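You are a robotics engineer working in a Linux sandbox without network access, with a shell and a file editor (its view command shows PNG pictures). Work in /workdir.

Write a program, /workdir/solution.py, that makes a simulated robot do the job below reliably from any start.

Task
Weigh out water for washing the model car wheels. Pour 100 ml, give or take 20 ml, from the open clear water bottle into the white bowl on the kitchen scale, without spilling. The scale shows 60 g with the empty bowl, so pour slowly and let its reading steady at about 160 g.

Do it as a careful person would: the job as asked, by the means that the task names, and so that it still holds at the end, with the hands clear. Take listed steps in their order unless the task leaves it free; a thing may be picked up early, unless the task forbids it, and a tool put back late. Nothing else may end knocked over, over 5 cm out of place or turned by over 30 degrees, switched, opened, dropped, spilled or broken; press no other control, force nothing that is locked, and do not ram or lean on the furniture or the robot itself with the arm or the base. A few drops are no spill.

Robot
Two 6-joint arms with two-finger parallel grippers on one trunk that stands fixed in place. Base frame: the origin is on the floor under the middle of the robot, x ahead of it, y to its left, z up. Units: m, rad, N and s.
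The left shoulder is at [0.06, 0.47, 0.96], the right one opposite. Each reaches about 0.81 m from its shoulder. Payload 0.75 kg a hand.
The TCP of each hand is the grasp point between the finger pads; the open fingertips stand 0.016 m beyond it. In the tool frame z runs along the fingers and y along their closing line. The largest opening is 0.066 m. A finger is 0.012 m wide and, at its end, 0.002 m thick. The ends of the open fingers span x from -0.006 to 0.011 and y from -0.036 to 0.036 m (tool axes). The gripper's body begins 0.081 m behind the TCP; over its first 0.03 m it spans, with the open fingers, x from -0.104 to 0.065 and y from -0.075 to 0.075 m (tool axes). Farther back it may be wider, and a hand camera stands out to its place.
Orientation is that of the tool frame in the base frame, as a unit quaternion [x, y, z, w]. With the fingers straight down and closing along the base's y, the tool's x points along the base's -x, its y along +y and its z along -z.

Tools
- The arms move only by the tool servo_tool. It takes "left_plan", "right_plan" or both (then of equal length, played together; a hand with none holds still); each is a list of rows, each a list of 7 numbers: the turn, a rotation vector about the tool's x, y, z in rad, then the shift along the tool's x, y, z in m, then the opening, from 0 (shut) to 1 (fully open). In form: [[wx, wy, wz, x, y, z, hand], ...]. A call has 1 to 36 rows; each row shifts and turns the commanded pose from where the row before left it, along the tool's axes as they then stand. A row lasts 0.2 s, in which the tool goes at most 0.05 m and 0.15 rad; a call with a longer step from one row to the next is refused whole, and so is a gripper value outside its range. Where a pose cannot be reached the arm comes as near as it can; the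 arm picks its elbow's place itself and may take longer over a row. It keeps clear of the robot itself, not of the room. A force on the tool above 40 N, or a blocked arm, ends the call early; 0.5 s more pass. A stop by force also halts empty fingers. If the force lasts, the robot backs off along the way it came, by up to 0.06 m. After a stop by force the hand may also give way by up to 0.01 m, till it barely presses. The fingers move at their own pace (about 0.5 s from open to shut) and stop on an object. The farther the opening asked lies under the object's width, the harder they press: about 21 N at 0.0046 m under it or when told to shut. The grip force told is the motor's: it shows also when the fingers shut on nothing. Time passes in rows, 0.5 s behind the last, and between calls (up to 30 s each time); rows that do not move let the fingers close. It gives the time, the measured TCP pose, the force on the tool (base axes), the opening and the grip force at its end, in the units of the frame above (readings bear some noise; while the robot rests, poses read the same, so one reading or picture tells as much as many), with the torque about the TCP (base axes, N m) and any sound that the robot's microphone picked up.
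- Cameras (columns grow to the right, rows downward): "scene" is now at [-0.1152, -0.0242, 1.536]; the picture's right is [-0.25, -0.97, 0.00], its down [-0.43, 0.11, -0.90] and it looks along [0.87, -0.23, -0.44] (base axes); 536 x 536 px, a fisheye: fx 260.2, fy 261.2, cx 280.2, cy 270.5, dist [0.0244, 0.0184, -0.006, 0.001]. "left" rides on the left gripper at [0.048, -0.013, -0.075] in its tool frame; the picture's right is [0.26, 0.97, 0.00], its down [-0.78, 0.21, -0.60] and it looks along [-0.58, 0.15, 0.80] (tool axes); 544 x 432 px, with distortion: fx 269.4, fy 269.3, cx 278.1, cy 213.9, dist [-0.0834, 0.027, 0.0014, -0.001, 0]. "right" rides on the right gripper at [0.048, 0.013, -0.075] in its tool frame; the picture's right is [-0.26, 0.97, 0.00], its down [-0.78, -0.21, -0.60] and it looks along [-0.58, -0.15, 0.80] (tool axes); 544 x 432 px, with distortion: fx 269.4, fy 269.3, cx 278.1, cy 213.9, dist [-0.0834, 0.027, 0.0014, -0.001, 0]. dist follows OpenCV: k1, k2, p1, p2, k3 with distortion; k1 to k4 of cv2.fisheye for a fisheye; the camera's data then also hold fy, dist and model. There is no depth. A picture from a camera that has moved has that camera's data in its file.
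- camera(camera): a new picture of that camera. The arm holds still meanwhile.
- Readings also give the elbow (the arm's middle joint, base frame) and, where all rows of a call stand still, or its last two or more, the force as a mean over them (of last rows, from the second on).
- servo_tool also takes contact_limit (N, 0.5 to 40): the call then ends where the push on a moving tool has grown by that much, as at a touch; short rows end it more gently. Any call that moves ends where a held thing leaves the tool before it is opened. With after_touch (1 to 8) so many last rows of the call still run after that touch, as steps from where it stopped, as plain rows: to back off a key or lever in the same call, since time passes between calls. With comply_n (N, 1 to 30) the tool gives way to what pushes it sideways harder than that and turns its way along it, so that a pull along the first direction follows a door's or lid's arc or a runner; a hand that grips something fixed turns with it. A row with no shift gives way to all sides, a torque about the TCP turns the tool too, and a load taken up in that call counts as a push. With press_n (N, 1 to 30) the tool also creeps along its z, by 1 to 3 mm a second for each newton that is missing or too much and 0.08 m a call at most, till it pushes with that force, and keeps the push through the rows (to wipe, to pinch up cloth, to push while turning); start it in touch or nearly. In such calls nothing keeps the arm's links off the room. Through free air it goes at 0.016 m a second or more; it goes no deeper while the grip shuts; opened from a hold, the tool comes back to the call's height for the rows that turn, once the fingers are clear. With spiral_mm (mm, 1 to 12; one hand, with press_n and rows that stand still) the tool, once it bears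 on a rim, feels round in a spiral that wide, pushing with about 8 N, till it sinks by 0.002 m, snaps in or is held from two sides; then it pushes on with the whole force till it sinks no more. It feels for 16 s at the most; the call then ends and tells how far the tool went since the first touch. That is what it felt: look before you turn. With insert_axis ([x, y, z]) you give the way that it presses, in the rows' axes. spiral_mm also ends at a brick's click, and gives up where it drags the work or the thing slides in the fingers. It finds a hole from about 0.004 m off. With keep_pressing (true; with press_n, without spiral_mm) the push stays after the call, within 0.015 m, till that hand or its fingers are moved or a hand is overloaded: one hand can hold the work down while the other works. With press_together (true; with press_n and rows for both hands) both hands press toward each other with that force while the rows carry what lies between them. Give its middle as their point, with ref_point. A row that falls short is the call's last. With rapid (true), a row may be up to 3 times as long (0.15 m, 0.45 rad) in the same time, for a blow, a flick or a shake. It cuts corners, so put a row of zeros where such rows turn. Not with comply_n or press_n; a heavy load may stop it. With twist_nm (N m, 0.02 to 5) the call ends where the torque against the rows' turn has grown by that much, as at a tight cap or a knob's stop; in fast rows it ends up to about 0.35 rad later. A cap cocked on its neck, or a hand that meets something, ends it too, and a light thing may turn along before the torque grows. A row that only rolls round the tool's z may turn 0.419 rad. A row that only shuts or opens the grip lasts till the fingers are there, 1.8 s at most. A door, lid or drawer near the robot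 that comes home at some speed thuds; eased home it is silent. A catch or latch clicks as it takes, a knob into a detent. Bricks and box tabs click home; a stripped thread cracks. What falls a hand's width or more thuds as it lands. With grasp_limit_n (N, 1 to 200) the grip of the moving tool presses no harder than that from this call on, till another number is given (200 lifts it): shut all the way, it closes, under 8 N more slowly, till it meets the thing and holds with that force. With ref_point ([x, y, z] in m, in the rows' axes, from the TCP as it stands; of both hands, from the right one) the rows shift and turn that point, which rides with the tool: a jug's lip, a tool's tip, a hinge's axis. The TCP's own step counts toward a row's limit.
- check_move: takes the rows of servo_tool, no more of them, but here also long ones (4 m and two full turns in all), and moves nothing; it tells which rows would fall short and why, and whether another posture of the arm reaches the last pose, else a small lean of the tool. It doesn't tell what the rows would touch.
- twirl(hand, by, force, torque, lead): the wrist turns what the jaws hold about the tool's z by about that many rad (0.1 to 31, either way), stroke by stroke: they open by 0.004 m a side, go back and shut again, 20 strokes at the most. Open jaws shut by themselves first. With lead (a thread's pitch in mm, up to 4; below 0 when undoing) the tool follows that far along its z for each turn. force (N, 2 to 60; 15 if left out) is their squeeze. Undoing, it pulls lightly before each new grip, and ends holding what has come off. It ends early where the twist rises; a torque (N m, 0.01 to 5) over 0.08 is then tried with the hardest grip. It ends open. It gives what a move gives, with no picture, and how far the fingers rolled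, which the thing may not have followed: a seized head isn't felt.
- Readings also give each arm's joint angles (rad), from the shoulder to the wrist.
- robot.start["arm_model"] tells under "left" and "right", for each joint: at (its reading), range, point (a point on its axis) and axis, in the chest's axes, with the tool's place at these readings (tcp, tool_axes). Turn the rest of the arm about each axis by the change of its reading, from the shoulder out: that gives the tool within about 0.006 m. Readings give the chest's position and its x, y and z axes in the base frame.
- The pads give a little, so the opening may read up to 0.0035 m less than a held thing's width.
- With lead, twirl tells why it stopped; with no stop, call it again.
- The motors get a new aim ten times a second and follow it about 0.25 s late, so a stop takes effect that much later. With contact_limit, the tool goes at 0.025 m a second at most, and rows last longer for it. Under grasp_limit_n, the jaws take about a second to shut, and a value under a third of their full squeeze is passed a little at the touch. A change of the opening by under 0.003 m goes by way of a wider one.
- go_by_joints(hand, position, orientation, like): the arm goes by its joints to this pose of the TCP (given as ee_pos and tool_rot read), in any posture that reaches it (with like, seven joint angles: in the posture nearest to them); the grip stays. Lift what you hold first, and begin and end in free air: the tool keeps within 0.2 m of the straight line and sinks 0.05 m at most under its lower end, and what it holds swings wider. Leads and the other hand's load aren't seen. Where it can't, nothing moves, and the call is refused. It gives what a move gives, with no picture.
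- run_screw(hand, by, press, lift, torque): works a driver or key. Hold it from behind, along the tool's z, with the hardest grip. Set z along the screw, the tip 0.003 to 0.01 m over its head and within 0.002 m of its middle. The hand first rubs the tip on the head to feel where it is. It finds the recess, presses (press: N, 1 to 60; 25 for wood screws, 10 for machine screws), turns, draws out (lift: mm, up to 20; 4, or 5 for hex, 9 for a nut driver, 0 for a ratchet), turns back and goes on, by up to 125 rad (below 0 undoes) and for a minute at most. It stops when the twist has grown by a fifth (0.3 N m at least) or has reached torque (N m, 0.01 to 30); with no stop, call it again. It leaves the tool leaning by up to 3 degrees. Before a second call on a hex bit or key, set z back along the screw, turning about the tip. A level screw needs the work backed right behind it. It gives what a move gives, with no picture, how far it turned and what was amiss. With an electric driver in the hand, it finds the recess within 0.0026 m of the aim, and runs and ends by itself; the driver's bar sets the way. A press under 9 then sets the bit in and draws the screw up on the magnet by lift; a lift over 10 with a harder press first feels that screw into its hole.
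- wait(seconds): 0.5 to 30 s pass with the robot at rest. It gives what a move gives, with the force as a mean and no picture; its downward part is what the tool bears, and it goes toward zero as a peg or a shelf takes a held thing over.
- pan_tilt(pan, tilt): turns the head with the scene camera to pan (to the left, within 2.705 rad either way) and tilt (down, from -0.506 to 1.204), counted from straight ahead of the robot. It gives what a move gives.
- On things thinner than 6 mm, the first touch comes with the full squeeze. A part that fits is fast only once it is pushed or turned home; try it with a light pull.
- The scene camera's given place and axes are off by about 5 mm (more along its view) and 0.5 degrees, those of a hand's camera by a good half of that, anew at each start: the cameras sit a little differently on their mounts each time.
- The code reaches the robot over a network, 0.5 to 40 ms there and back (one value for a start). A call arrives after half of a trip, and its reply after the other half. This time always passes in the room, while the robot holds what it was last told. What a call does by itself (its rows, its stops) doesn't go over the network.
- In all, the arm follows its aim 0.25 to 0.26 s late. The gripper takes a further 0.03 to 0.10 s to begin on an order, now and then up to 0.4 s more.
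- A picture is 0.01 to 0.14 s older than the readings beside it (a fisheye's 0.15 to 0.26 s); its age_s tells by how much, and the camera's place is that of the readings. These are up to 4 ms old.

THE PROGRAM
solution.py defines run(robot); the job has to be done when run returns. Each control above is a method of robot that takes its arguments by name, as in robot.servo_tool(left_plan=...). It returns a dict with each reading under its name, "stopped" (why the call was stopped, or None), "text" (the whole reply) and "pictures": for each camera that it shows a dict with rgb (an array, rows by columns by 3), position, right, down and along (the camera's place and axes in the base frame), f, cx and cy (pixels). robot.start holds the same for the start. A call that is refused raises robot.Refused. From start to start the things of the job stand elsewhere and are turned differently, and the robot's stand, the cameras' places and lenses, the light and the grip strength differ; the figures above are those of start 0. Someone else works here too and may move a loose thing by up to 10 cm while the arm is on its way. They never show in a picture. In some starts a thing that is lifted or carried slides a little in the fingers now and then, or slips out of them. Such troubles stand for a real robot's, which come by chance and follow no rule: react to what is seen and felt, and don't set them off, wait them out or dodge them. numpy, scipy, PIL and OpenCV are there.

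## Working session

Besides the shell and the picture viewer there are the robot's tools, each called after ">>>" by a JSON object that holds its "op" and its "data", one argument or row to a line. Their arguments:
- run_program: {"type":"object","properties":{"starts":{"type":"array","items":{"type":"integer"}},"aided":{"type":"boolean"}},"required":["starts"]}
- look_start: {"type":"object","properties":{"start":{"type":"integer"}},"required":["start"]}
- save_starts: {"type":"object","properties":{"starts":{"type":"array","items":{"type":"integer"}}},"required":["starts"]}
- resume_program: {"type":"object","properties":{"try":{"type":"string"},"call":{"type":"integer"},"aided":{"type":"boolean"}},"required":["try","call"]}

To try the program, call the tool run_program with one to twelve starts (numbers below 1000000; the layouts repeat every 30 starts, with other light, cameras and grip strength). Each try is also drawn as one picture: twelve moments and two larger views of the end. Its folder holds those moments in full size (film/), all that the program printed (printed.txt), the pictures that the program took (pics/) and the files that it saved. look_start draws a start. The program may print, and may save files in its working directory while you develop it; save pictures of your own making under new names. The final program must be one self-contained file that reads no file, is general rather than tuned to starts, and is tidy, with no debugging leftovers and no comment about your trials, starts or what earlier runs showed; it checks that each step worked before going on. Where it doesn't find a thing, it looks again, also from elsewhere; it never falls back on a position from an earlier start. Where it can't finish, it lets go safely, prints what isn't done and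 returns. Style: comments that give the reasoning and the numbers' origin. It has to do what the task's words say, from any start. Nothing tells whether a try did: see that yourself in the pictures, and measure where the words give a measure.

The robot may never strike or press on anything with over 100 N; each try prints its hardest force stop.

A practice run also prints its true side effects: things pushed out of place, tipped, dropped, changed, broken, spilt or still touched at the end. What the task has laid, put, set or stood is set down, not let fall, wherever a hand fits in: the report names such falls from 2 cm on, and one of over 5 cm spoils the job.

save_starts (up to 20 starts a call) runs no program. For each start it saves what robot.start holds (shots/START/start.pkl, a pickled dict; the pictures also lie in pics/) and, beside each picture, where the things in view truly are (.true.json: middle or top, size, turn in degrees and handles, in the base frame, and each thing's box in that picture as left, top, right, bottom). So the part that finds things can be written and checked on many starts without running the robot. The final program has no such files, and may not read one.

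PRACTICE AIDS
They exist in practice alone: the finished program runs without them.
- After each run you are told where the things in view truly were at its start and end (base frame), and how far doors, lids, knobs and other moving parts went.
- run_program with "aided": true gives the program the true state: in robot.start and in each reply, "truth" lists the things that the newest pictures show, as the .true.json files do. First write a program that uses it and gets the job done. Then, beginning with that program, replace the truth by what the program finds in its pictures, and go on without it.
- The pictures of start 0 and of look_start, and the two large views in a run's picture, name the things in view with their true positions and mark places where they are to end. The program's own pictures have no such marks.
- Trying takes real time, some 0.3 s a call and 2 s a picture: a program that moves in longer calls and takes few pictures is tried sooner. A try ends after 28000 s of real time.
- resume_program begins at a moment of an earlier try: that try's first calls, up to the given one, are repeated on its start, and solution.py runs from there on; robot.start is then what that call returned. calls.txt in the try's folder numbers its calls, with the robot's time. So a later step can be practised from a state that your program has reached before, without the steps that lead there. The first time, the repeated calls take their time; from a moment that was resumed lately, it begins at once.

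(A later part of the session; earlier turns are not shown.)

View /workdir/pics/b.png

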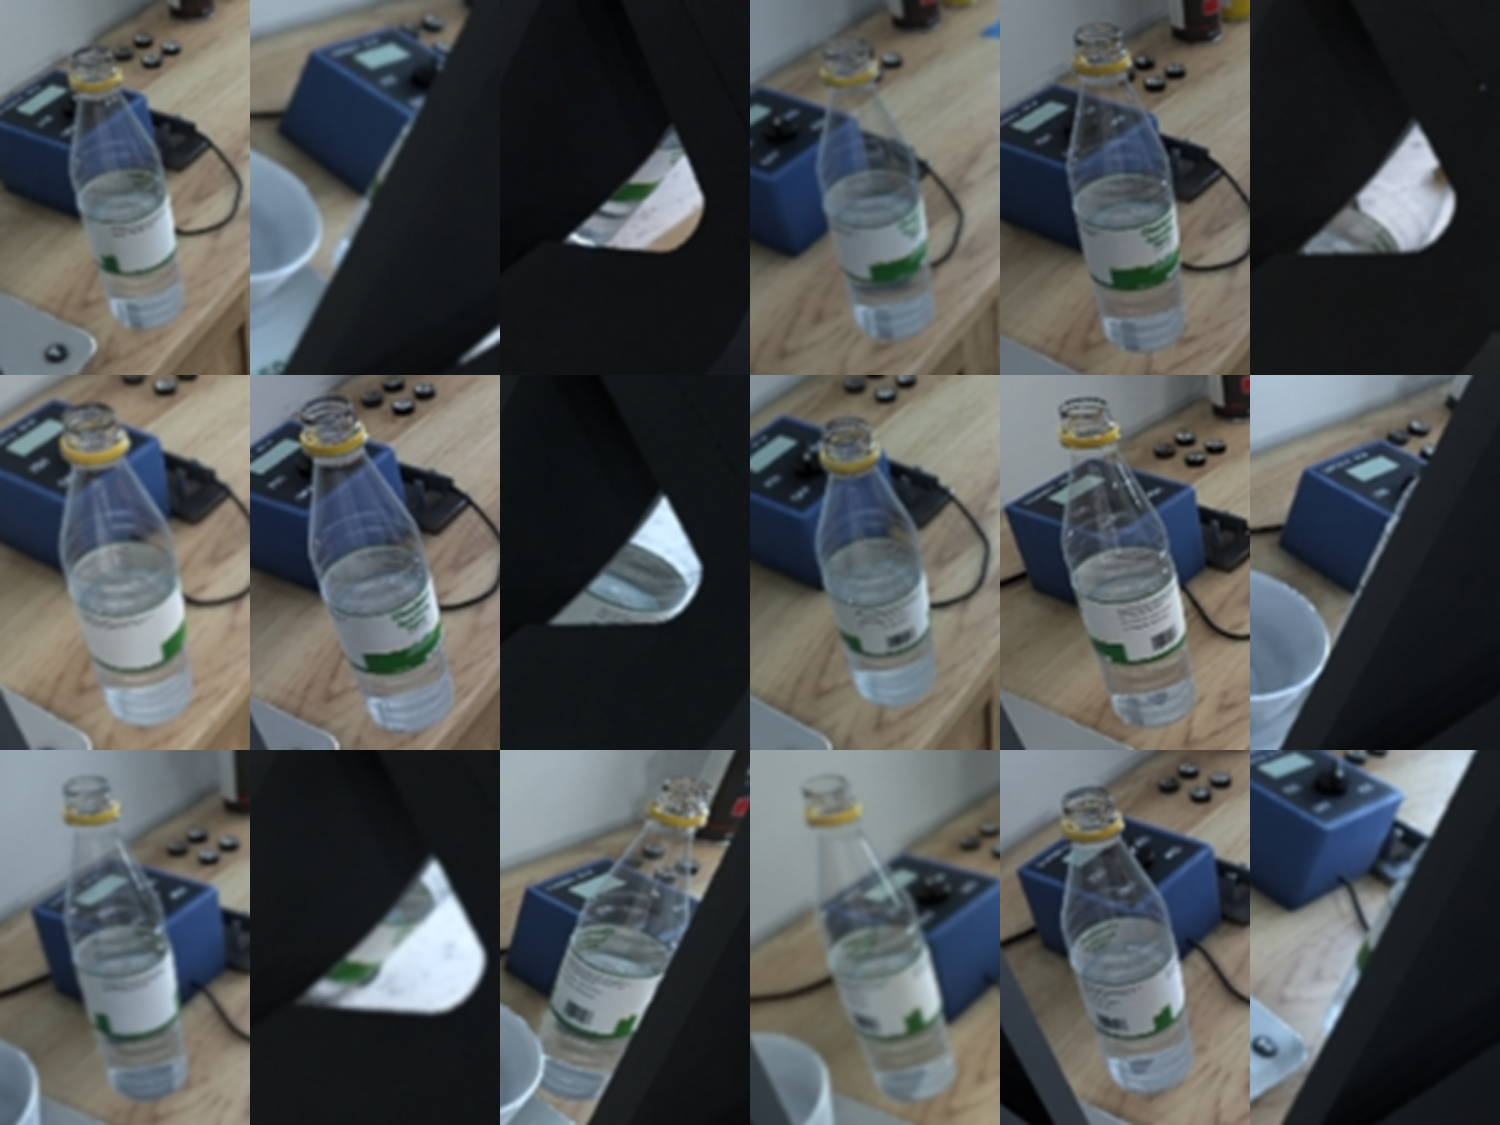

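```bash
mkdir -p /workdir/dev; cd /workdir/dev; cat > kin.py <<'E'
import numpy as np,pickle
from scipy.spatial.transform import Rotation as Rot
from scipy.optimize import least_squares
class Arm:
    def __init__(s,m,chest=(0,0,0.96)):
        s.m=m;s.at=np.array(m['at']);s.pt=np.array(m['point'])+chest;s.ax=np.array(m['axis'])
        s.tcp=np.array(m['tcp'])+chest;s.R=np.array(m['tool_axes']).T;s.rng=np.array(m['range'])
    def fk(s,q,pts=False):
        R=np.eye(3);t=np.zeros(3);P=[]
        for i in range(7):
            P.append(R@s.pt[i]+t)
            if i==2: continue
            Ri=Rot.from_rotvec(s.ax[i]/np.linalg.norm(s.ax[i])*(q[i]-s.at[i])).as_matrix()
            t=R@(s.pt[i]-Ri@s.pt[i])+t;R=R@Ri
        if pts: return np.array(P)
        return R@s.tcp+t,R@s.R
    def ik(s,p,R,q0):
        idx=[0,1,3,4,5,6]
        def f(x):
            q=np.zeros(7);q[idx]=x;pp,RR=s.fk(q)
            return np.r_[pp-p,0.2*Rot.from_matrix(RR@R.T).as_rotvec()]
        r=least_squares(f,np.clip(np.array(q0)[idx],s.rng[idx,0]+1e-3,s.rng[idx,1]-1e-3),bounds=(s.rng[idx,0],s.rng[idx,1]))
        q=np.zeros(7);q[idx]=r.x
        return q,np.linalg.norm(r.fun)
def side(h,roll=0,pitch=0):
    z=np.array([np.cos(h)*np.cos(pitch),np.sin(h)*np.cos(pitch),-np.sin(pitch)]);y=np.array([-np.sin(h),np.cos(h),0]);x=np.cross(y,z)
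    return np.c_[x,y,z]@Rot.from_rotvec([0,0,roll]).as_matrix()
if __name__=='__main__':
    np.set_printoptions(precision=3,suppress=True)
    s=pickle.load(open('../shots/0/start.pkl','rb'))
    A=Arm(s['arm_model']['right'])
    print(side(0))
    for p,h,r in [((0.638,-0.106,0.9),31,0),((0.638,-0.106,0.9),45,0),((0.5,-0.2,0.9),31,0),((0.667,-0.069,0.9),33,0),((0.70,-0.0,0.93),45,-85),((0.70,0,0.93),35,-85),((0.638,-0.106,0.9),45,180),((0.74,0.0,0.9),35,0)]:
        q,e=A.ik(np.array(p),side(np.radians(h),np.radians(r)),[0.5,0.6,0,1,0,-0.5,np.radians(r)])
        print(p,h,r,q,round(e,4));print(A.fk(q,True)[[3,5,6]].round(3).tolist())
E
python3 kin.py
```

```text
[[ 0.  0.  1.]
 [ 0.  1.  0.]
 [-1.  0.  0.]]
(0.638, -0.106, 0.9) 31 0 [ 0.571  0.868  0.     1.47   0.043 -0.767 -0.031] 0.0
[[0.285, -0.326, 1.108], [0.467, -0.209, 0.9], [0.557, -0.155, 0.9]]
(0.638, -0.106, 0.9) 45 0 [ 0.472  0.885  0.     1.432 -0.446 -0.797  0.322] 0.0
[[0.3, -0.347, 1.104], [0.497, -0.247, 0.9], [0.571, -0.173, 0.9]]
(0.5, -0.2, 0.9) 31 0 [ 0.556  0.567  0.     2.217  0.016 -1.212 -0.006] 0.0
[[0.239, -0.358, 1.181], [0.329, -0.303, 0.9], [0.419, -0.249, 0.9]]
(0.667, -0.069, 0.9) 33 0 [ 0.587  0.991  0.     1.2    0.019 -0.62  -0.016] 0.0
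[[0.296, -0.313, 1.074], [0.499, -0.178, 0.9], [0.587, -0.121, 0.9]]
(0.7, -0.0, 0.93) 45 -85 [ 0.584  1.222  0.     0.6   -0.685 -0.313 -0.825] 0.0046
[[0.312, -0.303, 1.007], [0.554, -0.143, 0.932], [0.629, -0.069, 0.932]]
(0.7, 0, 0.93) 35 -85 [ 0.641  1.222  0.     0.605  0.122 -0.255 -1.602] 0.0019
[[0.302, -0.289, 1.007], [0.535, -0.116, 0.931], [0.621, -0.056, 0.931]]
(0.638, -0.106, 0.9) 45 180 [ 0.567  0.866  0.     1.476 -0.053 -0.77   3.054] 0.0453
[[0.285, -0.327, 1.109], [0.467, -0.211, 0.9], [0.553, -0.152, 0.9]]
(0.74, 0.0, 0.9) 35 0 [ 0.603  1.222  0.     0.64  -0.027 -0.243  0.025] 0.0401
[[0.309, -0.299, 1.007], [0.546, -0.135, 0.921], [0.631, -0.076, 0.916]]
```

```bash
cd /workdir; cat > solution.py <<'E'
import numpy as np, pickle
from scipy.spatial.transform import Rotation as Rot
np.set_printoptions(precision=4,suppress=True)
def side(h,roll=0,pitch=0):
    h,roll,pitch=np.radians([h,roll,pitch])
    z=np.array([np.cos(h)*np.cos(pitch),np.sin(h)*np.cos(pitch),-np.sin(pitch)]);y=np.array([-np.sin(h),np.cos(h),0]);x=np.cross(y,z)
    return np.c_[x,y,z]@Rot.from_rotvec([0,0,roll]).as_matrix()
LOG=[]
def run(robot):
    last=[robot.start]
    def rec(r,tag):
        last[0]=r;LOG.append((tag,r));return r
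    def pose(h):
        r=last[0];return np.array(r[h+'_ee_pos']),Rot.from_quat(r[h+'_tool_rot']).as_matrix()
    def go(h,p,R,op=1.0):
        p0,R0=pose(h);w=Rot.from_matrix(R0.T@R).as_rotvec()
        n=int(max(2,np.ceil(np.linalg.norm(p-p0)/0.03),np.ceil(np.linalg.norm(w)/0.1)))
        rows=[];Rk=R0
        for k in range(n):
            rows.append([*(w/n),*(Rk.T@(p-p0)/n),op]);Rk=Rk@Rot.from_rotvec(w/n).as_matrix()
        r=rec(robot.servo_tool(**{h+'_plan':np.array(rows).tolist()}),'go')
        p1,R1=pose(h);print(h,'err',p1-p,np.degrees(Rot.from_matrix(R1@R.T).as_rotvec()),r['stopped'],list(r['pictures']),r['t'],r[h+'_joint angles'])
        return r
    T={t['name']:t for t in robot.start['truth']}
    B=np.array(T['water bottle']['centre']);K=np.array(T['kitchen scale']['centre'])
    r=rec(robot.pan_tilt(pan=0.0,tilt=0.75),'pt');print(r['text'])
    h=33;a=side(h)[:,2]
    r=go('right',np.array([B[0],B[1],1.08])-0.2*a,side(h));print(r['text'])
    for k in range(3):
        r=rec(robot.servo_tool(right_plan=[[0,0,0,0,0,0,1]]),'zero');print(pose('right')[0],r['t'])
    go('left',np.array([K[0]-0.22,K[1]+0.15,1.08]),side(-40,0,90))
    rec(robot.camera(camera='scene'),'scene');rec(robot.camera(camera='left'),'left')
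    go('right',np.array([B[0],B[1],0.92])-0.2*a,side(h));rec(robot.camera(camera='right'),'right')
    go('right',np.array([B[0],B[1],0.90])-0.12*a,side(h));rec(robot.camera(camera='right'),'right')
    go('left',np.array([K[0]-0.14,K[1]+0.02,0.94]),side(-40,0,90));rec(robot.camera(camera='left'),'left')
    go('right',np.array([B[0],B[1],0.90])-0.06*a,side(h));rec(robot.camera(camera='right'),'right')
    r=rec(robot.camera(camera='scene'),'scene');print(r['text'])
    go('left',np.array([K[0]-0.17,K[1]+0.05,1.0]),side(-40,0,65));rec(robot.camera(camera='left'),'left')
    pickle.dump(LOG,open('log.pkl','wb'))
E
```

```text
(no output)
```

>>> {"op": "run_program", "data": {
  "starts": [0],
  "aided": true
}}

```text
start 0: the program crashed; ended at 9 s after 8 calls; force stops 0; side effects: none; picture: runs/003_start0/film.png
truly, at the start (base frame, m): water bottle middle [0.638, -0.106, 0.906], turned 52.0 degrees; wash bowl middle [0.619, 0.082, 0.849], turned -135.0 degrees; kitchen scale tare button middle [0.585, -0.03, 0.819], slid to -0.0 (shut 0.0, open 0.002); kitchen scale middle [0.607, 0.069, 0.809], turned -45.0 degrees
truly, at the end (base frame, m): water bottle middle [0.638, -0.106, 0.906], turned 52.0 degrees; wash bowl middle [0.619, 0.082, 0.849], turned -135.0 degrees; kitchen scale tare button middle [0.585, -0.03, 0.819], slid to -0.0 (shut 0.0, open 0.002); kitchen scale middle [0.607, 0.069, 0.809], turned -45.0 degrees; soldering iron cord middle [0.77, -0.175, 0.808]; soldering station heat dial middle [0.826, -0.079, 0.887], turned to 0.0 degrees (shut 0.0, open 270.0)
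truly, parts that move: kitchen scale tare button slides from 0 (shut) to 2 (open) mm: -0 at the start, -0 to -0 on the way, -0 at the end; soldering station heat dial turns from 0 (shut) to 270 (open) degrees: 0 at the start, 0 to 0 on the way, 0 at the end
t_ee_pos: [0.2569, -0.1357, 1.1297]
right_tool_rot: [-0.001, 1.0, -0.005, -0.001]
right_contact_force: [-0.9, -1.8, -1.3]
right_wrist_torque: [0.04, -0.06, 0.01]
right_opening: 0.0663
right_grip_force: 0.0
right_joint angles: [1.04, 0.14, 0.0, 1.157, -0.003, 1.854, 1.038]
right_elbow: [0.1114, -0.3817, 1.2494]
chest position: [-0.0, 0.0, 0.9601]
chest axes: [[1.0, 0.0, 0.0], [0.0, 1.0, 0.0], [0.0, 0.0, 1.0]]
head pan, tilt: [-0.002, 0.749]
right err [-0.0145  0.0055  0.0085] [-0.6821  4.8722 -1.6988] None [] 5.3 [0.607, -0.126, 0.0, 2.262, -3.016, 0.489, 3.068]
t: 5.3
left_ee_pos: [0.2744, 0.0943, 1.0832]
left_tool_rot: [0.0, 1.0, 0.005, -0.003]
left_contact_force: [2.5, -4.3, 3.9]
left_wrist_torque: [0.24, 0.09, 0.01]
left_opening: 0.0658
left_grip_force: 0.1
left_joint angles: [1.052, 0.278, 0.0, 1.122, 0.002, 1.754, 1.051]
left_elbow: [0.1265, 0.3485, 1.2312]
right_ee_pos: [0.4558, -0.2094, 1.0885]
right_tool_rot: [-0.186, 0.71, 0.195, 0.65]
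right_contact_force: [-0.1, 3.0, 7.8]
right_wrist_torque: [-0.22, 0.42, 0.01]
right_opening: 0.0663
right_grip_force: 0.0
right_joint angles: [0.607, -0.126, 0.0, 2.262, -3.016, 0.489, 3.068]
right_elbow: [0.0793, -0.4581, 1.2667]
right hand out of reach, approached as far as the arm can: row 17 (row 17: joint 6 at its end (1 is at the shoulder); short by 0.015 m and 0.087 rad)
right joints allow a turn about the tool's z of: [0.0, -6.109]
chest position: [-0.0, 0.0, 0.9601]
chest axes: [[1.0, 0.0, 0.0], [0.0, 1.0, 0.0], [0.0, 0.0, 1.0]]
head pan, tilt: [-0.002, 0.749]
[ 0.4557 -0.2094  1.0882] 6.0
[ 0.4557 -0.2095  1.088 ] 6.7
[ 0.4554 -0.2099  1.0877] 7.4
left err [ 0.0016 -0.002  -0.0079] [0.431  1.1842 0.3764] None [] 9.3 [0.653, 0.209, 0.0, 1.258, 0.007, 1.696, -0.042]
Traceback (most recent call last):
  File "solution.py", line 33, in run
    go('right',np.array([B[0],B[1],0.92])-0.2*a,side(h));rec(robot.camera(camera='right'),'right')
    ~~^^^^^^^^^^^^^^^^^^^^^^^^^^^^^^^^^^^^^^^^^^^^^^^^^^
  File "solution.py", line 16, in go
    p0,R0=pose(h);w=Rot.from_matrix(R0.T@R).as_rotvec()
          ~~~~^^^
  File "solution.py", line 14, in pose
    r=last[0];return np.array(r[h+'_ee_pos']),Rot.from_quat(r[h+'_tool_rot']).as_matrix()
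                              ~^^^^^^^^^^^^^
KeyError: 'right_ee_pos'
```

```bash
cd /workdir; ls -R runs/003_start0; cat runs/003_start0/calls.txt | cut -c1-200; python3 - <<'E'
s=open('solution.py').read()
s=s.replace("last[0]=r;LOG.append((tag,r));return r","""if 'left_ee_pos' in r: last[0]=r
        LOG.append((tag,r));return r""")
s=s.replace("r=go('right',np.array([B[0],B[1],1.08])-0.2*a,side(h));print(r['text'])",
"r=rec(robot.go_by_joints(hand='right',position=(np.array([B[0],B[1],1.02])-0.2*a).tolist(),orientation=Rot.from_matrix(side(h)).as_quat().tolist(),like=[0.55,0.2,0,2.2,0,-0.8,0]),'gbj');print(r['text'],np.array([B[0],B[1],1.02])-0.2*a)")
open('solution.py','w').write(s)
E
```

```text
runs/003_start0:
calls.txt
film
film.png
pics
printed.txt
solution.py

runs/003_start0/film:
00_0s.png
01_0s.png
02_5s.png
03_5s.png
04_5s.png
05_5s.png
06_9s.png
07_9s.png
08_9s.png
09_9s.png
10_9s.png
11_9s.png

runs/003_start0/pics:
000_left.json
000_left.png
000_right.json
000_right.png
000_scene.json
000_scene.png
008_scene.json
008_scene.png
009_left.json
009_left.png
1 1.2 s pan_tilt
2 5.3 s servo_tool
3 6.0 s servo_tool
4 6.7 s servo_tool
5 7.4 s servo_tool
6 9.3 s servo_tool
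7 9.3 s camera
8 9.4 s camera
```

>>> {"op": "run_program", "data": {
  "starts": [0],
  "aided": true
}}

```text
start 0: the program ran to its end; ended at 16 s after 19 calls; force stops 0; side effects: none; picture: runs/004_start0/film.png
truly, at the start (base frame, m): water bottle middle [0.638, -0.106, 0.906], turned 52.0 degrees; wash bowl middle [0.619, 0.082, 0.849], turned -135.0 degrees; kitchen scale tare button middle [0.585, -0.03, 0.819], slid to -0.0 (shut 0.0, open 0.002); kitchen scale middle [0.607, 0.069, 0.809], turned -45.0 degrees
truly, at the end (base frame, m): water bottle middle [0.638, -0.106, 0.906], turned 52.0 degrees; wash bowl middle [0.619, 0.082, 0.849], turned -135.0 degrees; kitchen scale tare button middle [0.585, -0.03, 0.819], slid to -0.0 (shut 0.0, open 0.002); soldering iron cord middle [0.77, -0.175, 0.808]; kitchen scale middle [0.607, 0.069, 0.809], turned -45.0 degrees; soldering station heat dial middle [0.826, -0.079, 0.887], turned to 0.0 degrees (shut 0.0, open 270.0); soldering station middle [0.861, -0.086, 0.84], turned -45.0 degrees; soldering iron middle [0.903, -0.122, 0.834], turned -45.0 degrees; soldering station cord middle [0.864, 0.104, 0.827]; soldering station plug middle [0.882, 0.161, 0.94], turned -45.0 degrees
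truly, parts that move: kitchen scale tare button slides from 0 (shut) to 2 (open) mm: -0 at the start, -0 to -0 on the way, -0 at the end; soldering station heat dial turns from 0 (shut) to 270 (open) degrees: 0 at the start, 0 to 0 on the way, 0 at the end
t: 1.2
left_ee_pos: [0.2745, 0.0942, 1.0835]
left_tool_rot: [0.0, 1.0, 0.005, -0.003]
left_contact_force: [3.6, -6.4, 4.8]
left_wrist_torque: [0.25, 0.15, -0.03]
left_opening: 0.0658
left_grip_force: 0.1
left_joint angles: [1.052, 0.278, 0.0, 1.121, 0.002, 1.756, 1.051]
left_elbow: [0.1265, 0.3485, 1.2312]
right_ee_pos: [0.2569, -0.1357, 1.1297]
right_tool_rot: [-0.001, 1.0, -0.005, -0.001]
right_contact_force: [-0.9, -1.8, -1.3]
right_wrist_torque: [0.04, -0.06, 0.01]
right_opening: 0.0663
right_grip_force: 0.0
right_joint angles: [1.04, 0.14, 0.0, 1.157, -0.003, 1.854, 1.038]
right_elbow: [0.1114, -0.3817, 1.2494]
chest position: [-0.0, 0.0, 0.9601]
chest axes: [[1.0, 0.0, 0.0], [0.0, 1.0, 0.0], [0.0, 0.0, 1.0]]
head pan, tilt: [-0.002, 0.749]
t: 5.0
left_ee_pos: [0.2744, 0.0942, 1.0832]
left_tool_rot: [0.0, 1.0, 0.005, -0.003]
left_contact_force: [2.5, -4.5, 4.0]
left_wrist_torque: [0.25, 0.09, 0.01]
left_opening: 0.0658
left_grip_force: 0.1
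left_joint angles: [1.052, 0.278, 0.0, 1.122, 0.002, 1.754, 1.051]
left_elbow: [0.1265, 0.3485, 1.2312]
right_ee_pos: [0.4719, -0.2131, 1.0047]
right_tool_rot: [-0.204, 0.691, 0.199, 0.664]
right_contact_force: [9.6, 8.5, -4.6]
right_wrist_torque: [-0.21, 0.41, -0.04]
right_opening: 0.0663
right_grip_force: 0.0
right_joint angles: [0.543, 0.14, 0.0, 2.337, -0.049, -0.867, 0.033]
right_elbow: [0.1473, -0.4181, 1.2507]
chest position: [-0.0, 0.0, 0.9601]
chest axes: [[1.0, 0.0, 0.0], [0.0, 1.0, 0.0], [0.0, 0.0, 1.0]]
head pan, tilt: [-0.002, 0.749] [ 0.4703 -0.2149  1.02  ]
[ 0.4719 -0.2133  1.0048] 5.7
[ 0.4718 -0.2134  1.0048] 6.4
[ 0.4717 -0.2135  1.0048] 7.1
left err [ 0.0007 -0.0033 -0.0088] [0.4993 1.037  0.2686] None [] 9.0 [0.658, 0.208, 0.0, 1.264, 0.005, 1.689, -0.037]
right err [0.0003 0.     0.0104] [ 0.5553 -1.0187 -0.0517] None [] 10.3 [0.541, 0.431, 0.0, 2.354, -0.037, -1.236, 0.01]
right err [ 0.     -0.0013 -0.0017] [ 0.023  -0.0777 -0.1524] None [] 11.5 [0.548, 0.639, 0.0, 2.033, -0.031, -1.101, 0.014]
left err [-0.0001  0.0026  0.014 ] [-0.7442 -0.7046 -0.2403] None [] 13.5 [0.749, 0.78, 0.0, 0.717, 0.002, 1.627, 0.047]
right err [ 0.0003 -0.0006  0.0003] [-0.0546 -0.1006 -0.0747] None [] 14.6 [0.552, 0.737, 0.0, 1.772, -0.028, -0.939, 0.014]
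taken
left err [ 0.0021 -0.0011 -0.0157] [1.2393 1.3556 0.0412] None [] 16.1 [0.759, 0.3, 0.0, 1.475, -0.031, 0.967, 0.073]
```

View /workdir/runs/004_start0/film.png

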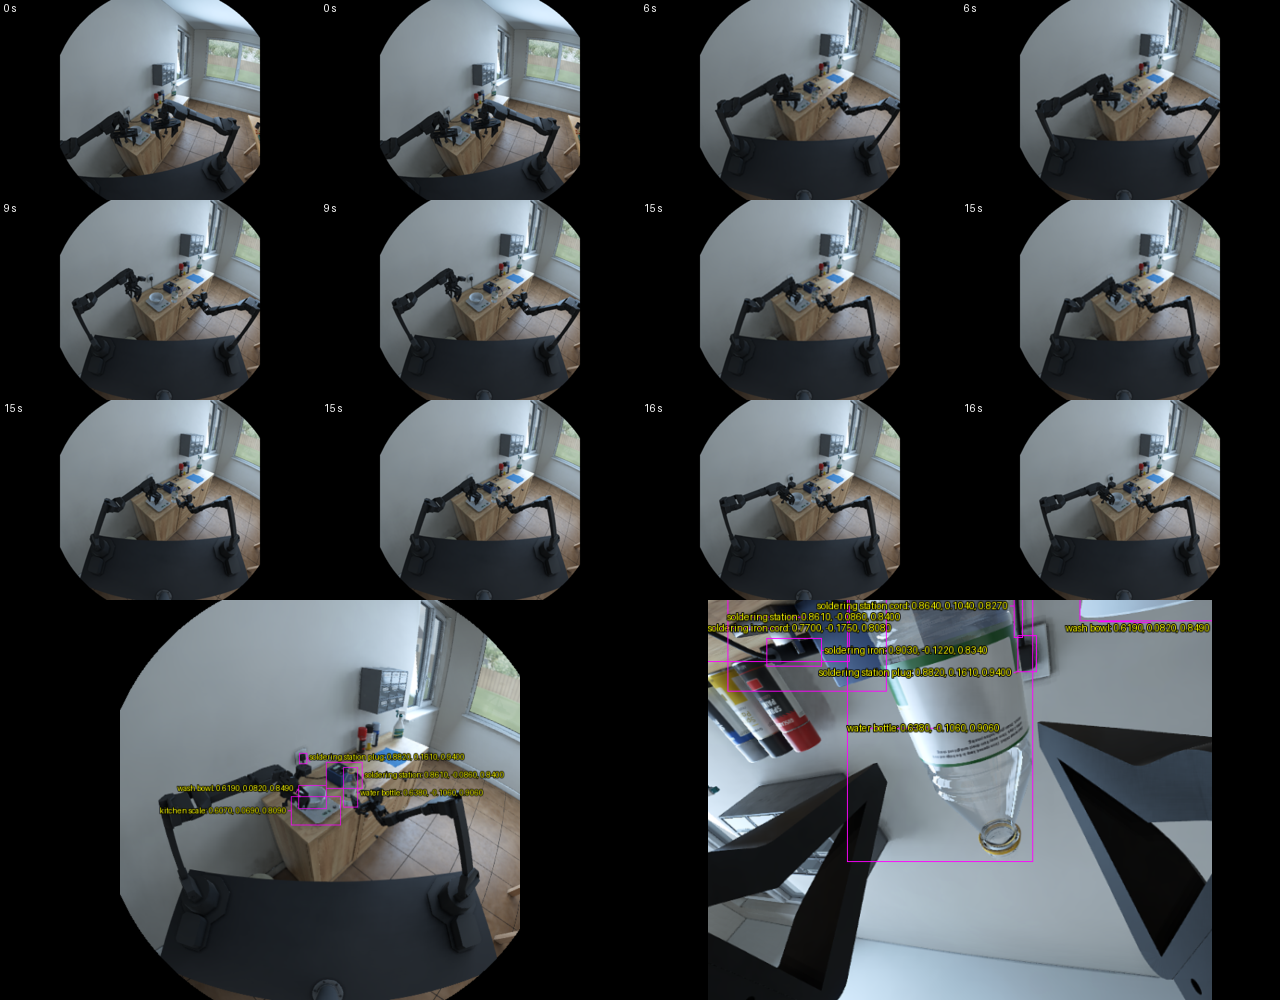

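```bash
cd /workdir; ls runs/004_start0 runs/004_start0/pics; cat > dev/mont.py <<'E'
import sys,cv2,numpy as np
def mont(ims,cols,out,scale=1):
    ims=[cv2.resize(i,None,fx=scale,fy=scale,interpolation=cv2.INTER_CUBIC if scale>1 else cv2.INTER_AREA) if scale!=1 else i for i in ims]
    H=max(i.shape[0] for i in ims);W=max(i.shape[1] for i in ims)
    rows=-(-len(ims)//cols);M=np.zeros((rows*H,cols*W,3),np.uint8)
    for k,i in enumerate(ims): M[k//cols*H:k//cols*H+i.shape[0],k%cols*W:k%cols*W+i.shape[1]]=i
    cv2.imwrite(out,M)
if __name__=='__main__':
    ims=[]
    for f in sys.argv[3:]:
        i=cv2.imread(f)
        if 'left' in f or 'right' in f: i=np.ascontiguousarray(i[::-1,::-1])
        cv2.putText(i,f.split('/')[-1][:-4],(3,14),0,0.5,(0,255,255),1);ims.append(i)
    mont(ims,int(sys.argv[1]),'/workdir/pics/m.png',float(sys.argv[2]))
E
python3 dev/mont.py 3 1 $(ls runs/004_start0/pics/*.png | grep -v 000_ | grep -v scene)
```

```text
runs/004_start0:
calls.txt
film
film.png
log.pkl
pics
printed.txt
solution.py

runs/004_start0/pics:
000_left.json
000_left.png
000_right.json
000_right.png
000_scene.json
000_scene.png
008_scene.json
008_scene.png
009_left.json
009_left.png
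011_right.json
011_right.png
013_right.json
013_right.png
015_left.json
015_left.png
018_right.json
018_right.png
019_scene.json
019_scene.png
021_left.json
021_left.png
```

View /workdir/pics/m.png

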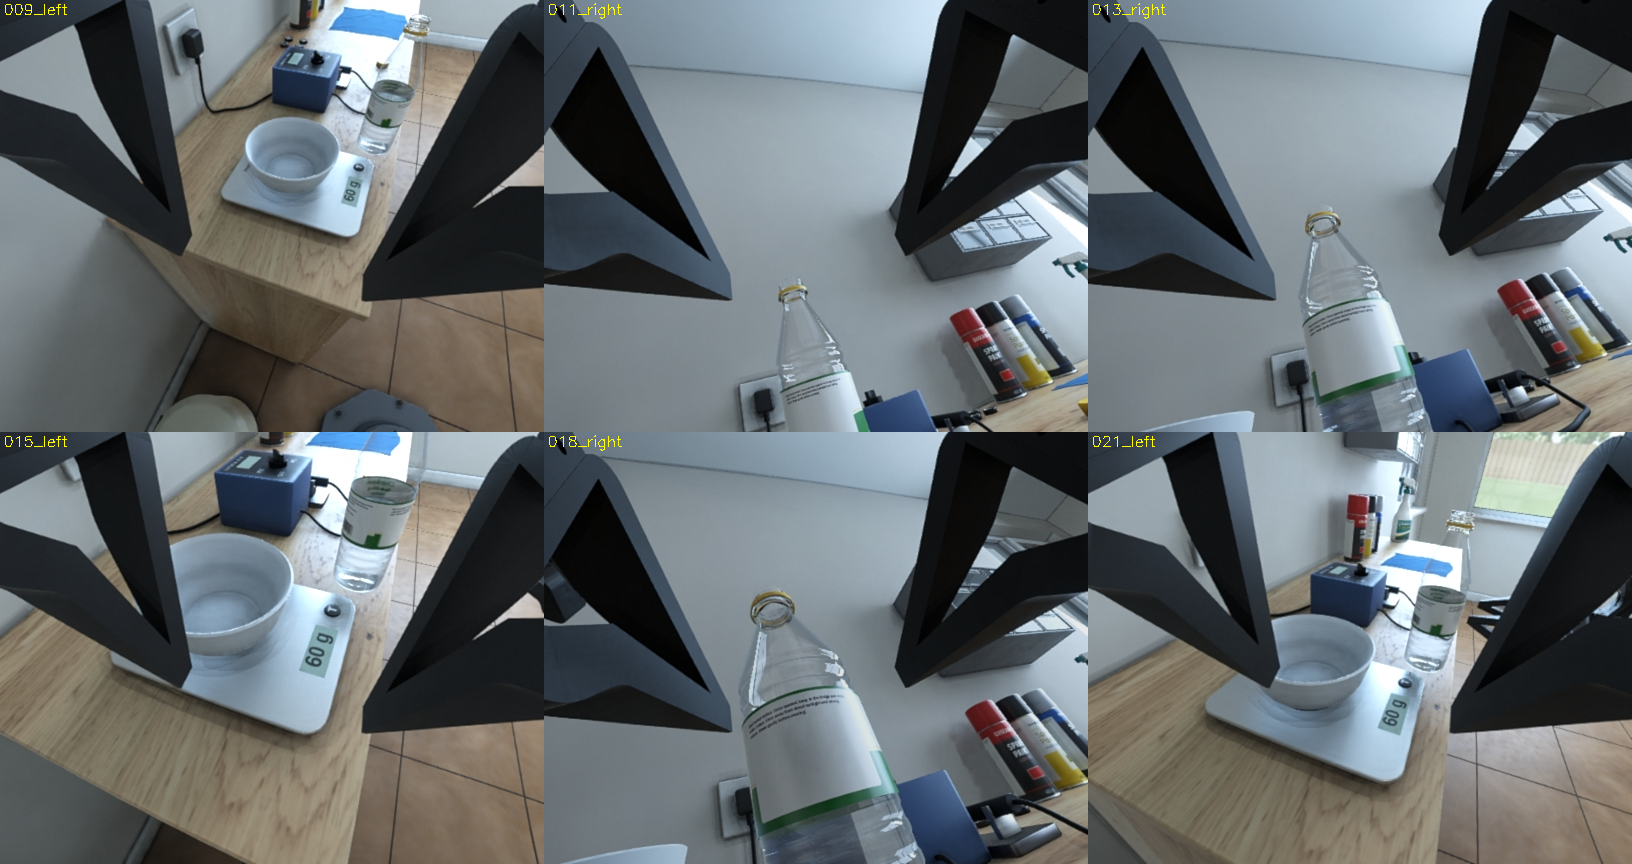

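```bash
cd /workdir; cat > dev/cam.py <<'E'
import numpy as np,cv2,json
def load(path):
    d=json.load(open(path+'.json'));d={k:(np.array(v) if isinstance(v,list) else v) for k,v in d.items()}
    d['rgb']=cv2.imread(path+'.png')[:,:,::-1].copy();return d
def Rc(p): 
    U,_,V=np.linalg.svd(np.c_[p['right'],p['down'],p['along']]);return U@V
def proj(p,X,R=None,C=None):
    R=Rc(p) if R is None else R;C=p['position'] if C is None else C
    X=np.asarray(X,float);c=(X-C)@R;x=c[...,0];y=c[...,1];z=c[...,2];d=p['dist']
    if p['model']=='fisheye':
        r=np.hypot(x,y)+1e-12;t=np.arctan2(r,z);s=t*(1+d[0]*t**2+d[1]*t**4+d[2]*t**6+d[3]*t**8)/r;u=x*s;v=y*s
    else:
        x=x/z;y=y/z;r2=x*x+y*y;k=1+d[0]*r2+d[1]*r2**2+d[4]*r2**3
        u=x*k+2*d[2]*x*y+d[3]*(r2+2*x*x);v=y*k+d[2]*(r2+2*y*y)+2*d[3]*x*y
    return np.stack([p['f']*u+p['cx'],p['fy']*v+p['cy']],-1)
def plane(p,O,U,V,us,vs,R=None,C=None):
    X=np.array(O)+us[None,:,None]*np.array(U)+vs[:,None,None]*np.array(V)
    m=proj(p,X,R,C).astype(np.float32)
    return cv2.remap(p['rgb'],m[...,0],m[...,1],cv2.INTER_CUBIC)
E
cd dev; python3 - <<'E'
from cam import *
from mont import mont
ims=[]
for n in ['011_right','013_right','018_right','021_left']:
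    p=load('../runs/004_start0/pics/'+n)
    B=np.array([0.638,-0.106,0.8]);a=B-p['position'];a[2]=0;a/=np.linalg.norm(a);U=np.array([a[1],-a[0],0])
    im=plane(p,B,U,[0,0,1],np.arange(-0.06,0.06,0.0003),np.arange(0.25,-0.03,-0.0003))[:,:,::-1].copy()
    for z in np.arange(0,0.25,0.02): cv2.putText(im,'%d'%round(z*1000),(0,int((0.25-z)/0.0003)),0,0.4,(0,0,255))
    for u in(-0.032,0.032): cv2.line(im,(int((u+0.06)/0.0003),0),(int((u+0.06)/0.0003),1000),(0,0,255))
    ims.append(im)
mont(ims,4,'../pics/m.png')
E
```

```text
(no output)
```

View /workdir/pics/m.png

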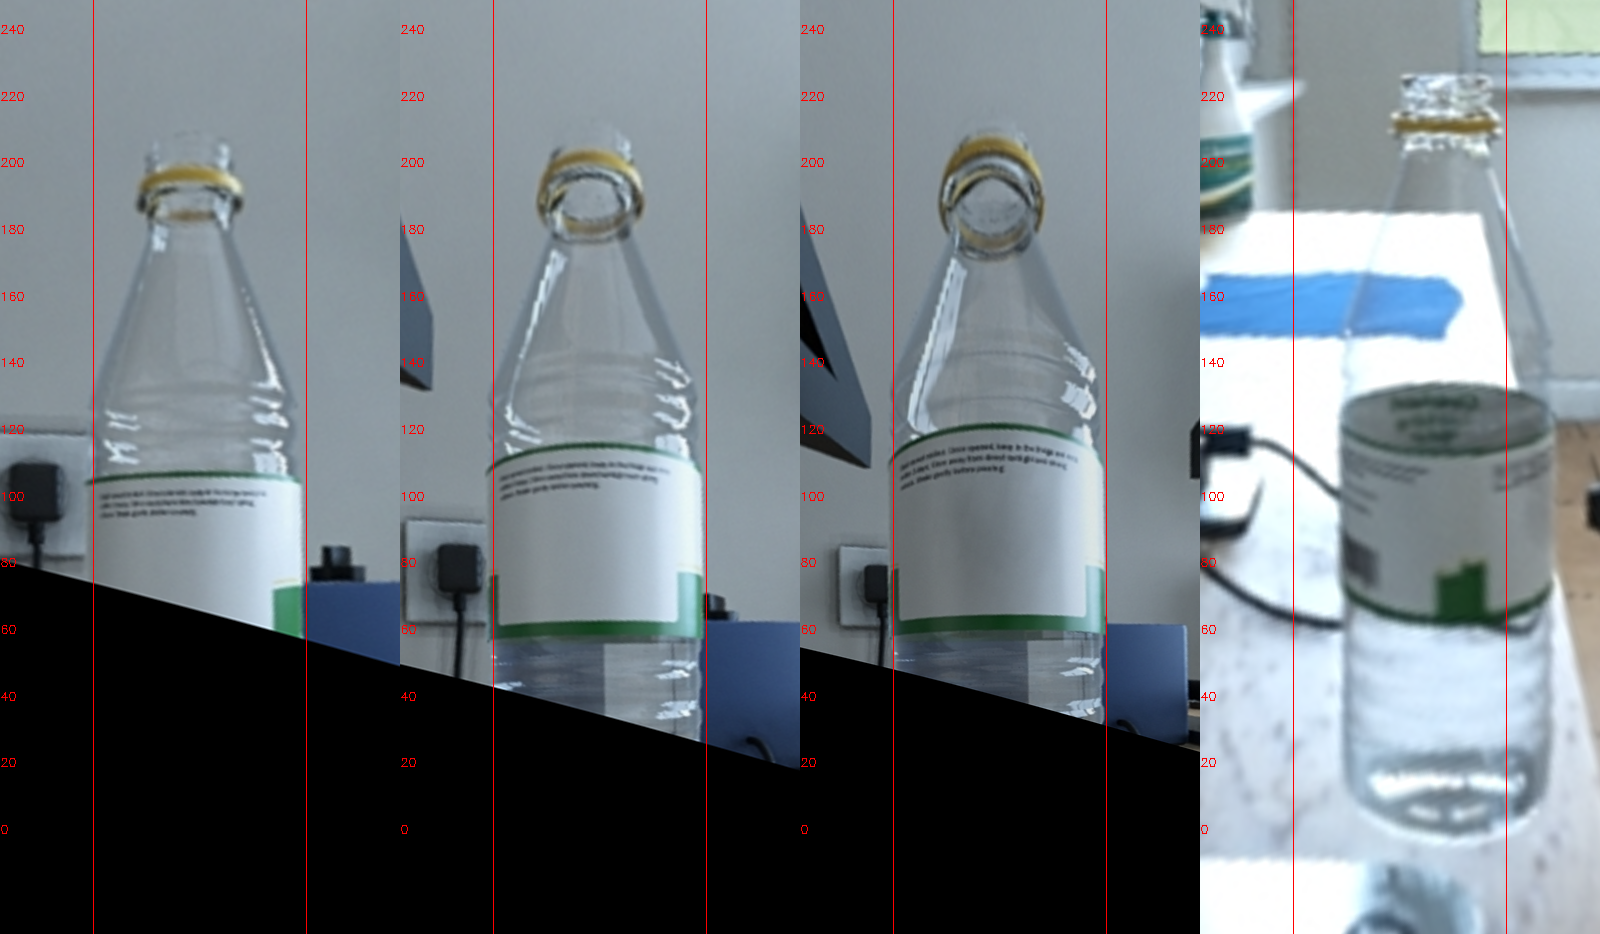

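```bash
cd /workdir/dev; python3 - <<'E'
from cam import *
from mont import mont
from scipy.spatial.transform import Rotation as Rot
import pickle
ims=[]
L=pickle.load(open('../runs/004_start0/log.pkl','rb'))
p=load('../runs/004_start0/pics/011_right')
im=p['rgb'][:,:,::-1]
g=(255*(im/255.)**0.55).astype(np.uint8)
big=cv2.resize(g,None,fx=2,fy=2,interpolation=cv2.INTER_CUBIC)
# nominal camera in tool frame
for tag,r in L:
    if 'right_ee_pos' in r: last=r
    if tag=='right': break
R=Rot.from_quat(last['right_tool_rot']).as_matrix();t=np.array(last['right_ee_pos'])
C=R.T@(p['position']-t);RC=R.T@Rc(p);print(C,RC.T)
for X in [(-0.006,0.033,0.016),(0.006,0.033,0.016),(-0.006,-0.033,0.016),(0.006,-0.033,0.016),(0,0,0),(0,0.033,0),(0,-0.033,0)]:
    u=proj(p,X,RC,C);print(X,u);cv2.circle(big,tuple(int(v) for v in u*2+0.5),3,(0,0,255),-1)
cv2.imwrite('../pics/m.png',big)
for i in range(12):
    q=load(f'../shots/{i}/pics/000_right');g=(255*(q['rgb'][:,:,::-1]/255.)**0.55).astype(np.uint8)
    ims.append(g[110:230,150:410].copy())
mont(ims,4,'../pics/m2.png',1.5)
E
```

```text
[ 0.04849692  0.01269491 -0.07396829] [[-0.25699211  0.96641172 -0.00185425]
 [-0.77449872 -0.20710466 -0.5977118 ]
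 [-0.57801971 -0.1521711   0.8017089 ]]
(-0.006, 0.033, 0.016) [366.65872051 172.20588995]
(0.006, 0.033, 0.016) [364.14369002 142.95347324]
(-0.006, -0.033, 0.016) [204.62758618 208.83435134]
(0.006, -0.033, 0.016) [192.01895721 184.59521561]
(0, 0, 0) [278.27343201 201.77134254]
(0, 0.033, 0) [378.81615295 179.73567406]
(0, -0.033, 0) [187.88181951 221.90892861]
```

View /workdir/pics/m.png

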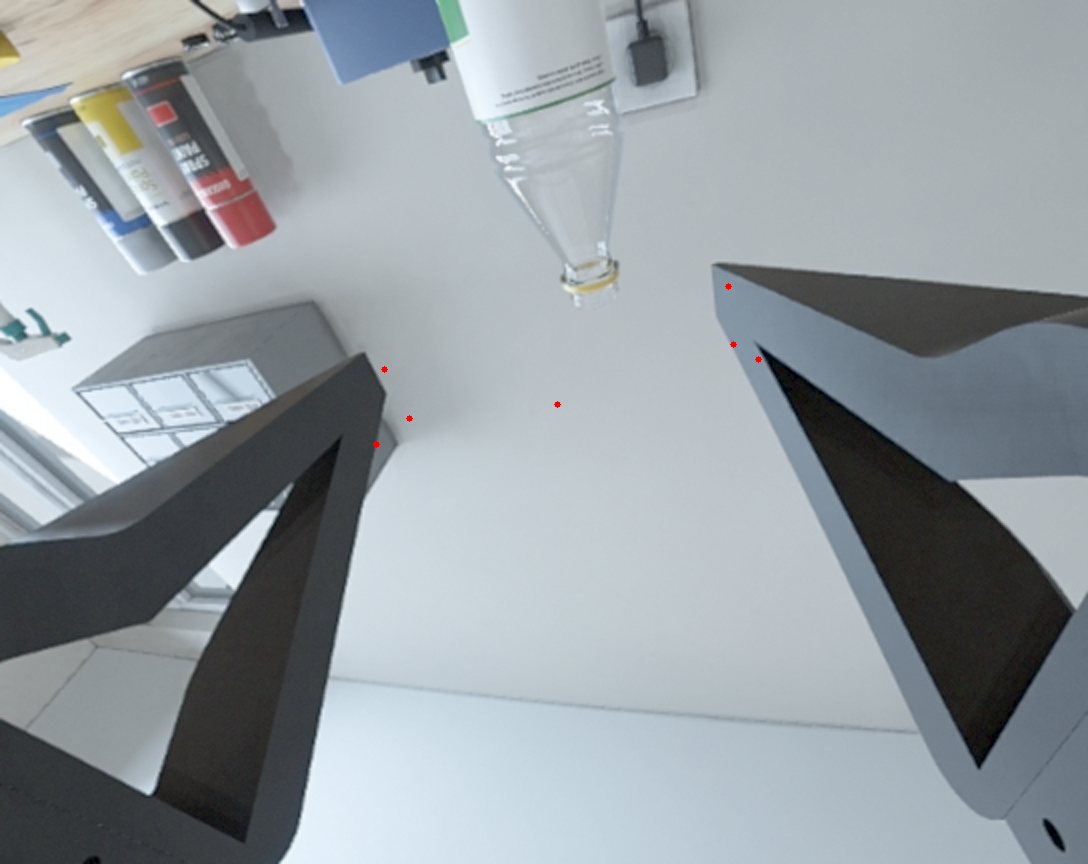

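View /workdir/pics/m2.png

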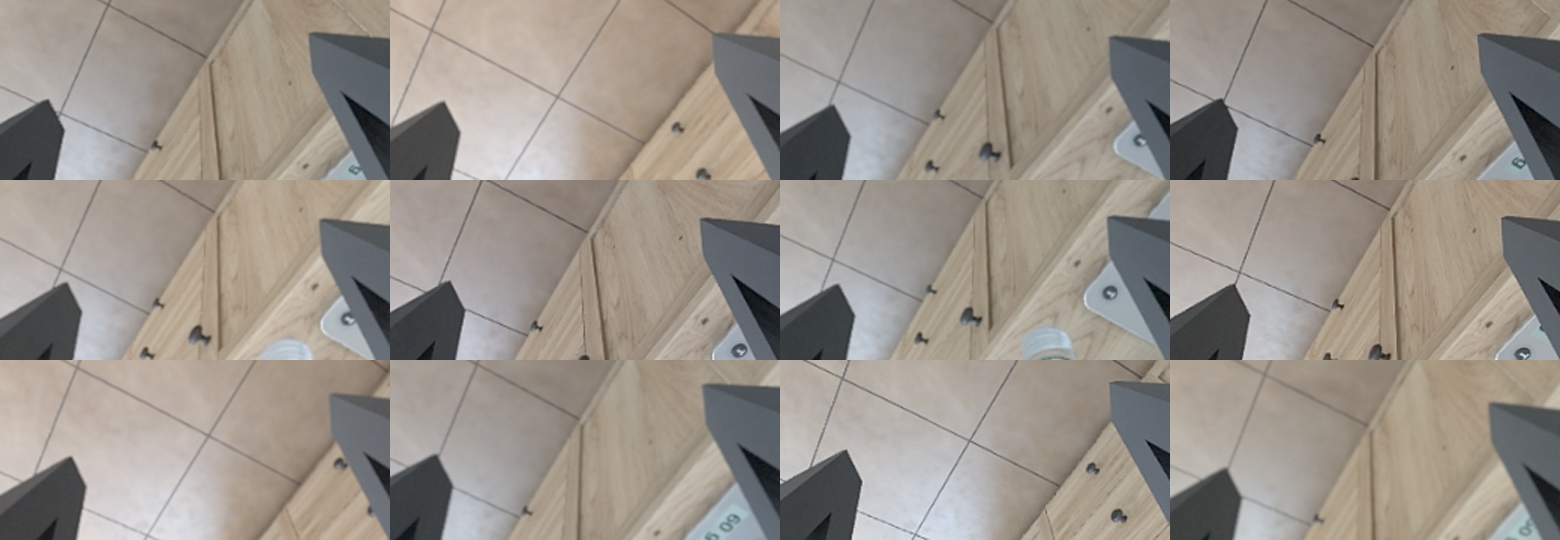

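```bash
cd /workdir; cat > solution.py <<'E'
import numpy as np, pickle
from scipy.spatial.transform import Rotation as Rot
np.set_printoptions(precision=4,suppress=True)
def side(h,roll=0,pitch=0):
    h,roll,pitch=np.radians([h,roll,pitch])
    z=np.array([np.cos(h)*np.cos(pitch),np.sin(h)*np.cos(pitch),-np.sin(pitch)]);y=np.array([-np.sin(h),np.cos(h),0]);x=np.cross(y,z)
    return np.c_[x,y,z]@Rot.from_rotvec([0,0,roll]).as_matrix()
LOG=[]
def run(robot):
    last=[robot.start]
    def rec(r,tag):
        if 'left_ee_pos' in r: last[0]=r
        LOG.append((tag,r));return r
    def pose(h):
        r=last[0];return np.array(r[h+'_ee_pos']),Rot.from_quat(r[h+'_tool_rot']).as_matrix()
    def go(h,p,R,op=1.0,v=0.03,wv=0.1):
        p0,R0=pose(h);w=Rot.from_matrix(R0.T@R).as_rotvec()
        n=int(max(1,np.ceil(np.linalg.norm(p-p0)/v),np.ceil(np.linalg.norm(w)/wv)))
        rows=[];Rk=R0
        for k in range(n):
            rows.append([*(w/n),*(Rk.T@(p-p0)/n),op]);Rk=Rk@Rot.from_rotvec(w/n).as_matrix()
        r=rec(robot.servo_tool(**{h+'_plan':np.array(rows).tolist()}),'go')
        p1,R1=pose(h);print(h,'err',R.T@(p1-p)*1000,np.degrees(Rot.from_matrix(R.T@R1).as_rotvec()).round(2),r['stopped'],r['t'],r[h+'_opening'],r[h+'_grip_force'],r[h+'_contact_force'])
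        return r
    def cam(*cs):
        for c in cs: rec(robot.camera(camera=c),c)
    T={t['name']:t for t in robot.start['truth']}
    B=np.array(T['water bottle']['centre']);K=np.array(T['kitchen scale']['centre']);W=np.array(T['wash bowl']['centre'])
    r=rec(robot.pan_tilt(pan=0.0,tilt=0.75),'pt')
    h=33;a=side(h)[:,2]
    r=rec(robot.go_by_joints(hand='right',position=(np.array([B[0],B[1],1.02])-0.2*a).tolist(),orientation=Rot.from_matrix(side(h)).as_quat().tolist(),like=[0.55,0.2,0,2.2,0,-0.8,0]),'gbj')
    go('left',np.array([K[0]-0.21,K[1]+0.10,1.0]),side(-35,0,90))
    G=np.array([B[0],B[1],0.90])
    for k in range(2): go('right',G-0.12*a,side(h))
    for k in range(3): go('right',G-0.05*a,side(h))
    cam('right','left')
    for k in range(2): go('right',G-0.03*a,side(h),v=0.005)
    cam('right')
    go('right',G-0.015*a,side(h),v=0.005)
    cam('right')
    go('right',G-0.0*a,side(h),v=0.005)
    cam('right')
    r=rec(robot.servo_tool(right_plan=[[0,0,0,0,0,0,0]]*2),'shut');print(r['text']);print(r['truth'])
    cam('right','left')
    for k in range(2): go('right',G+[0,0,0.03],side(h),0,v=0.01)
    cam('right','left')
    lip=np.array([-0.113,0.013,0]);hp=24
    left=side(hp)[:,1]
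    def pp(t,back,up):
        R=side(hp,-t);L=np.array([W[0],W[1],0.879+up])-back*left
        return L-R@lip,R
    go('right',*pp(30,0.08,0.17),0,v=0.01,wv=0.05);cam('right','left')
    go('right',*pp(55,0.04,0.10),0,v=0.01,wv=0.05);cam('right','left','scene')
    go('right',*pp(65,0.025,0.07),0,v=0.01,wv=0.03);cam('right','left')
    for t in np.arange(68,85,2):
        go('right',*pp(t,0.025,0.06),0,v=0.01,wv=0.03);cam('left')
        rec(robot.wait(seconds=1.0),'wait');cam('left')
        if t==78: cam('right','scene');print(LOG[-1][1]['truth'])
    go('right',*pp(55,0.04,0.10),0,v=0.01,wv=0.1);cam('left')
    pickle.dump(LOG,open('log.pkl','wb'))
E
```

```text
(no output)
```

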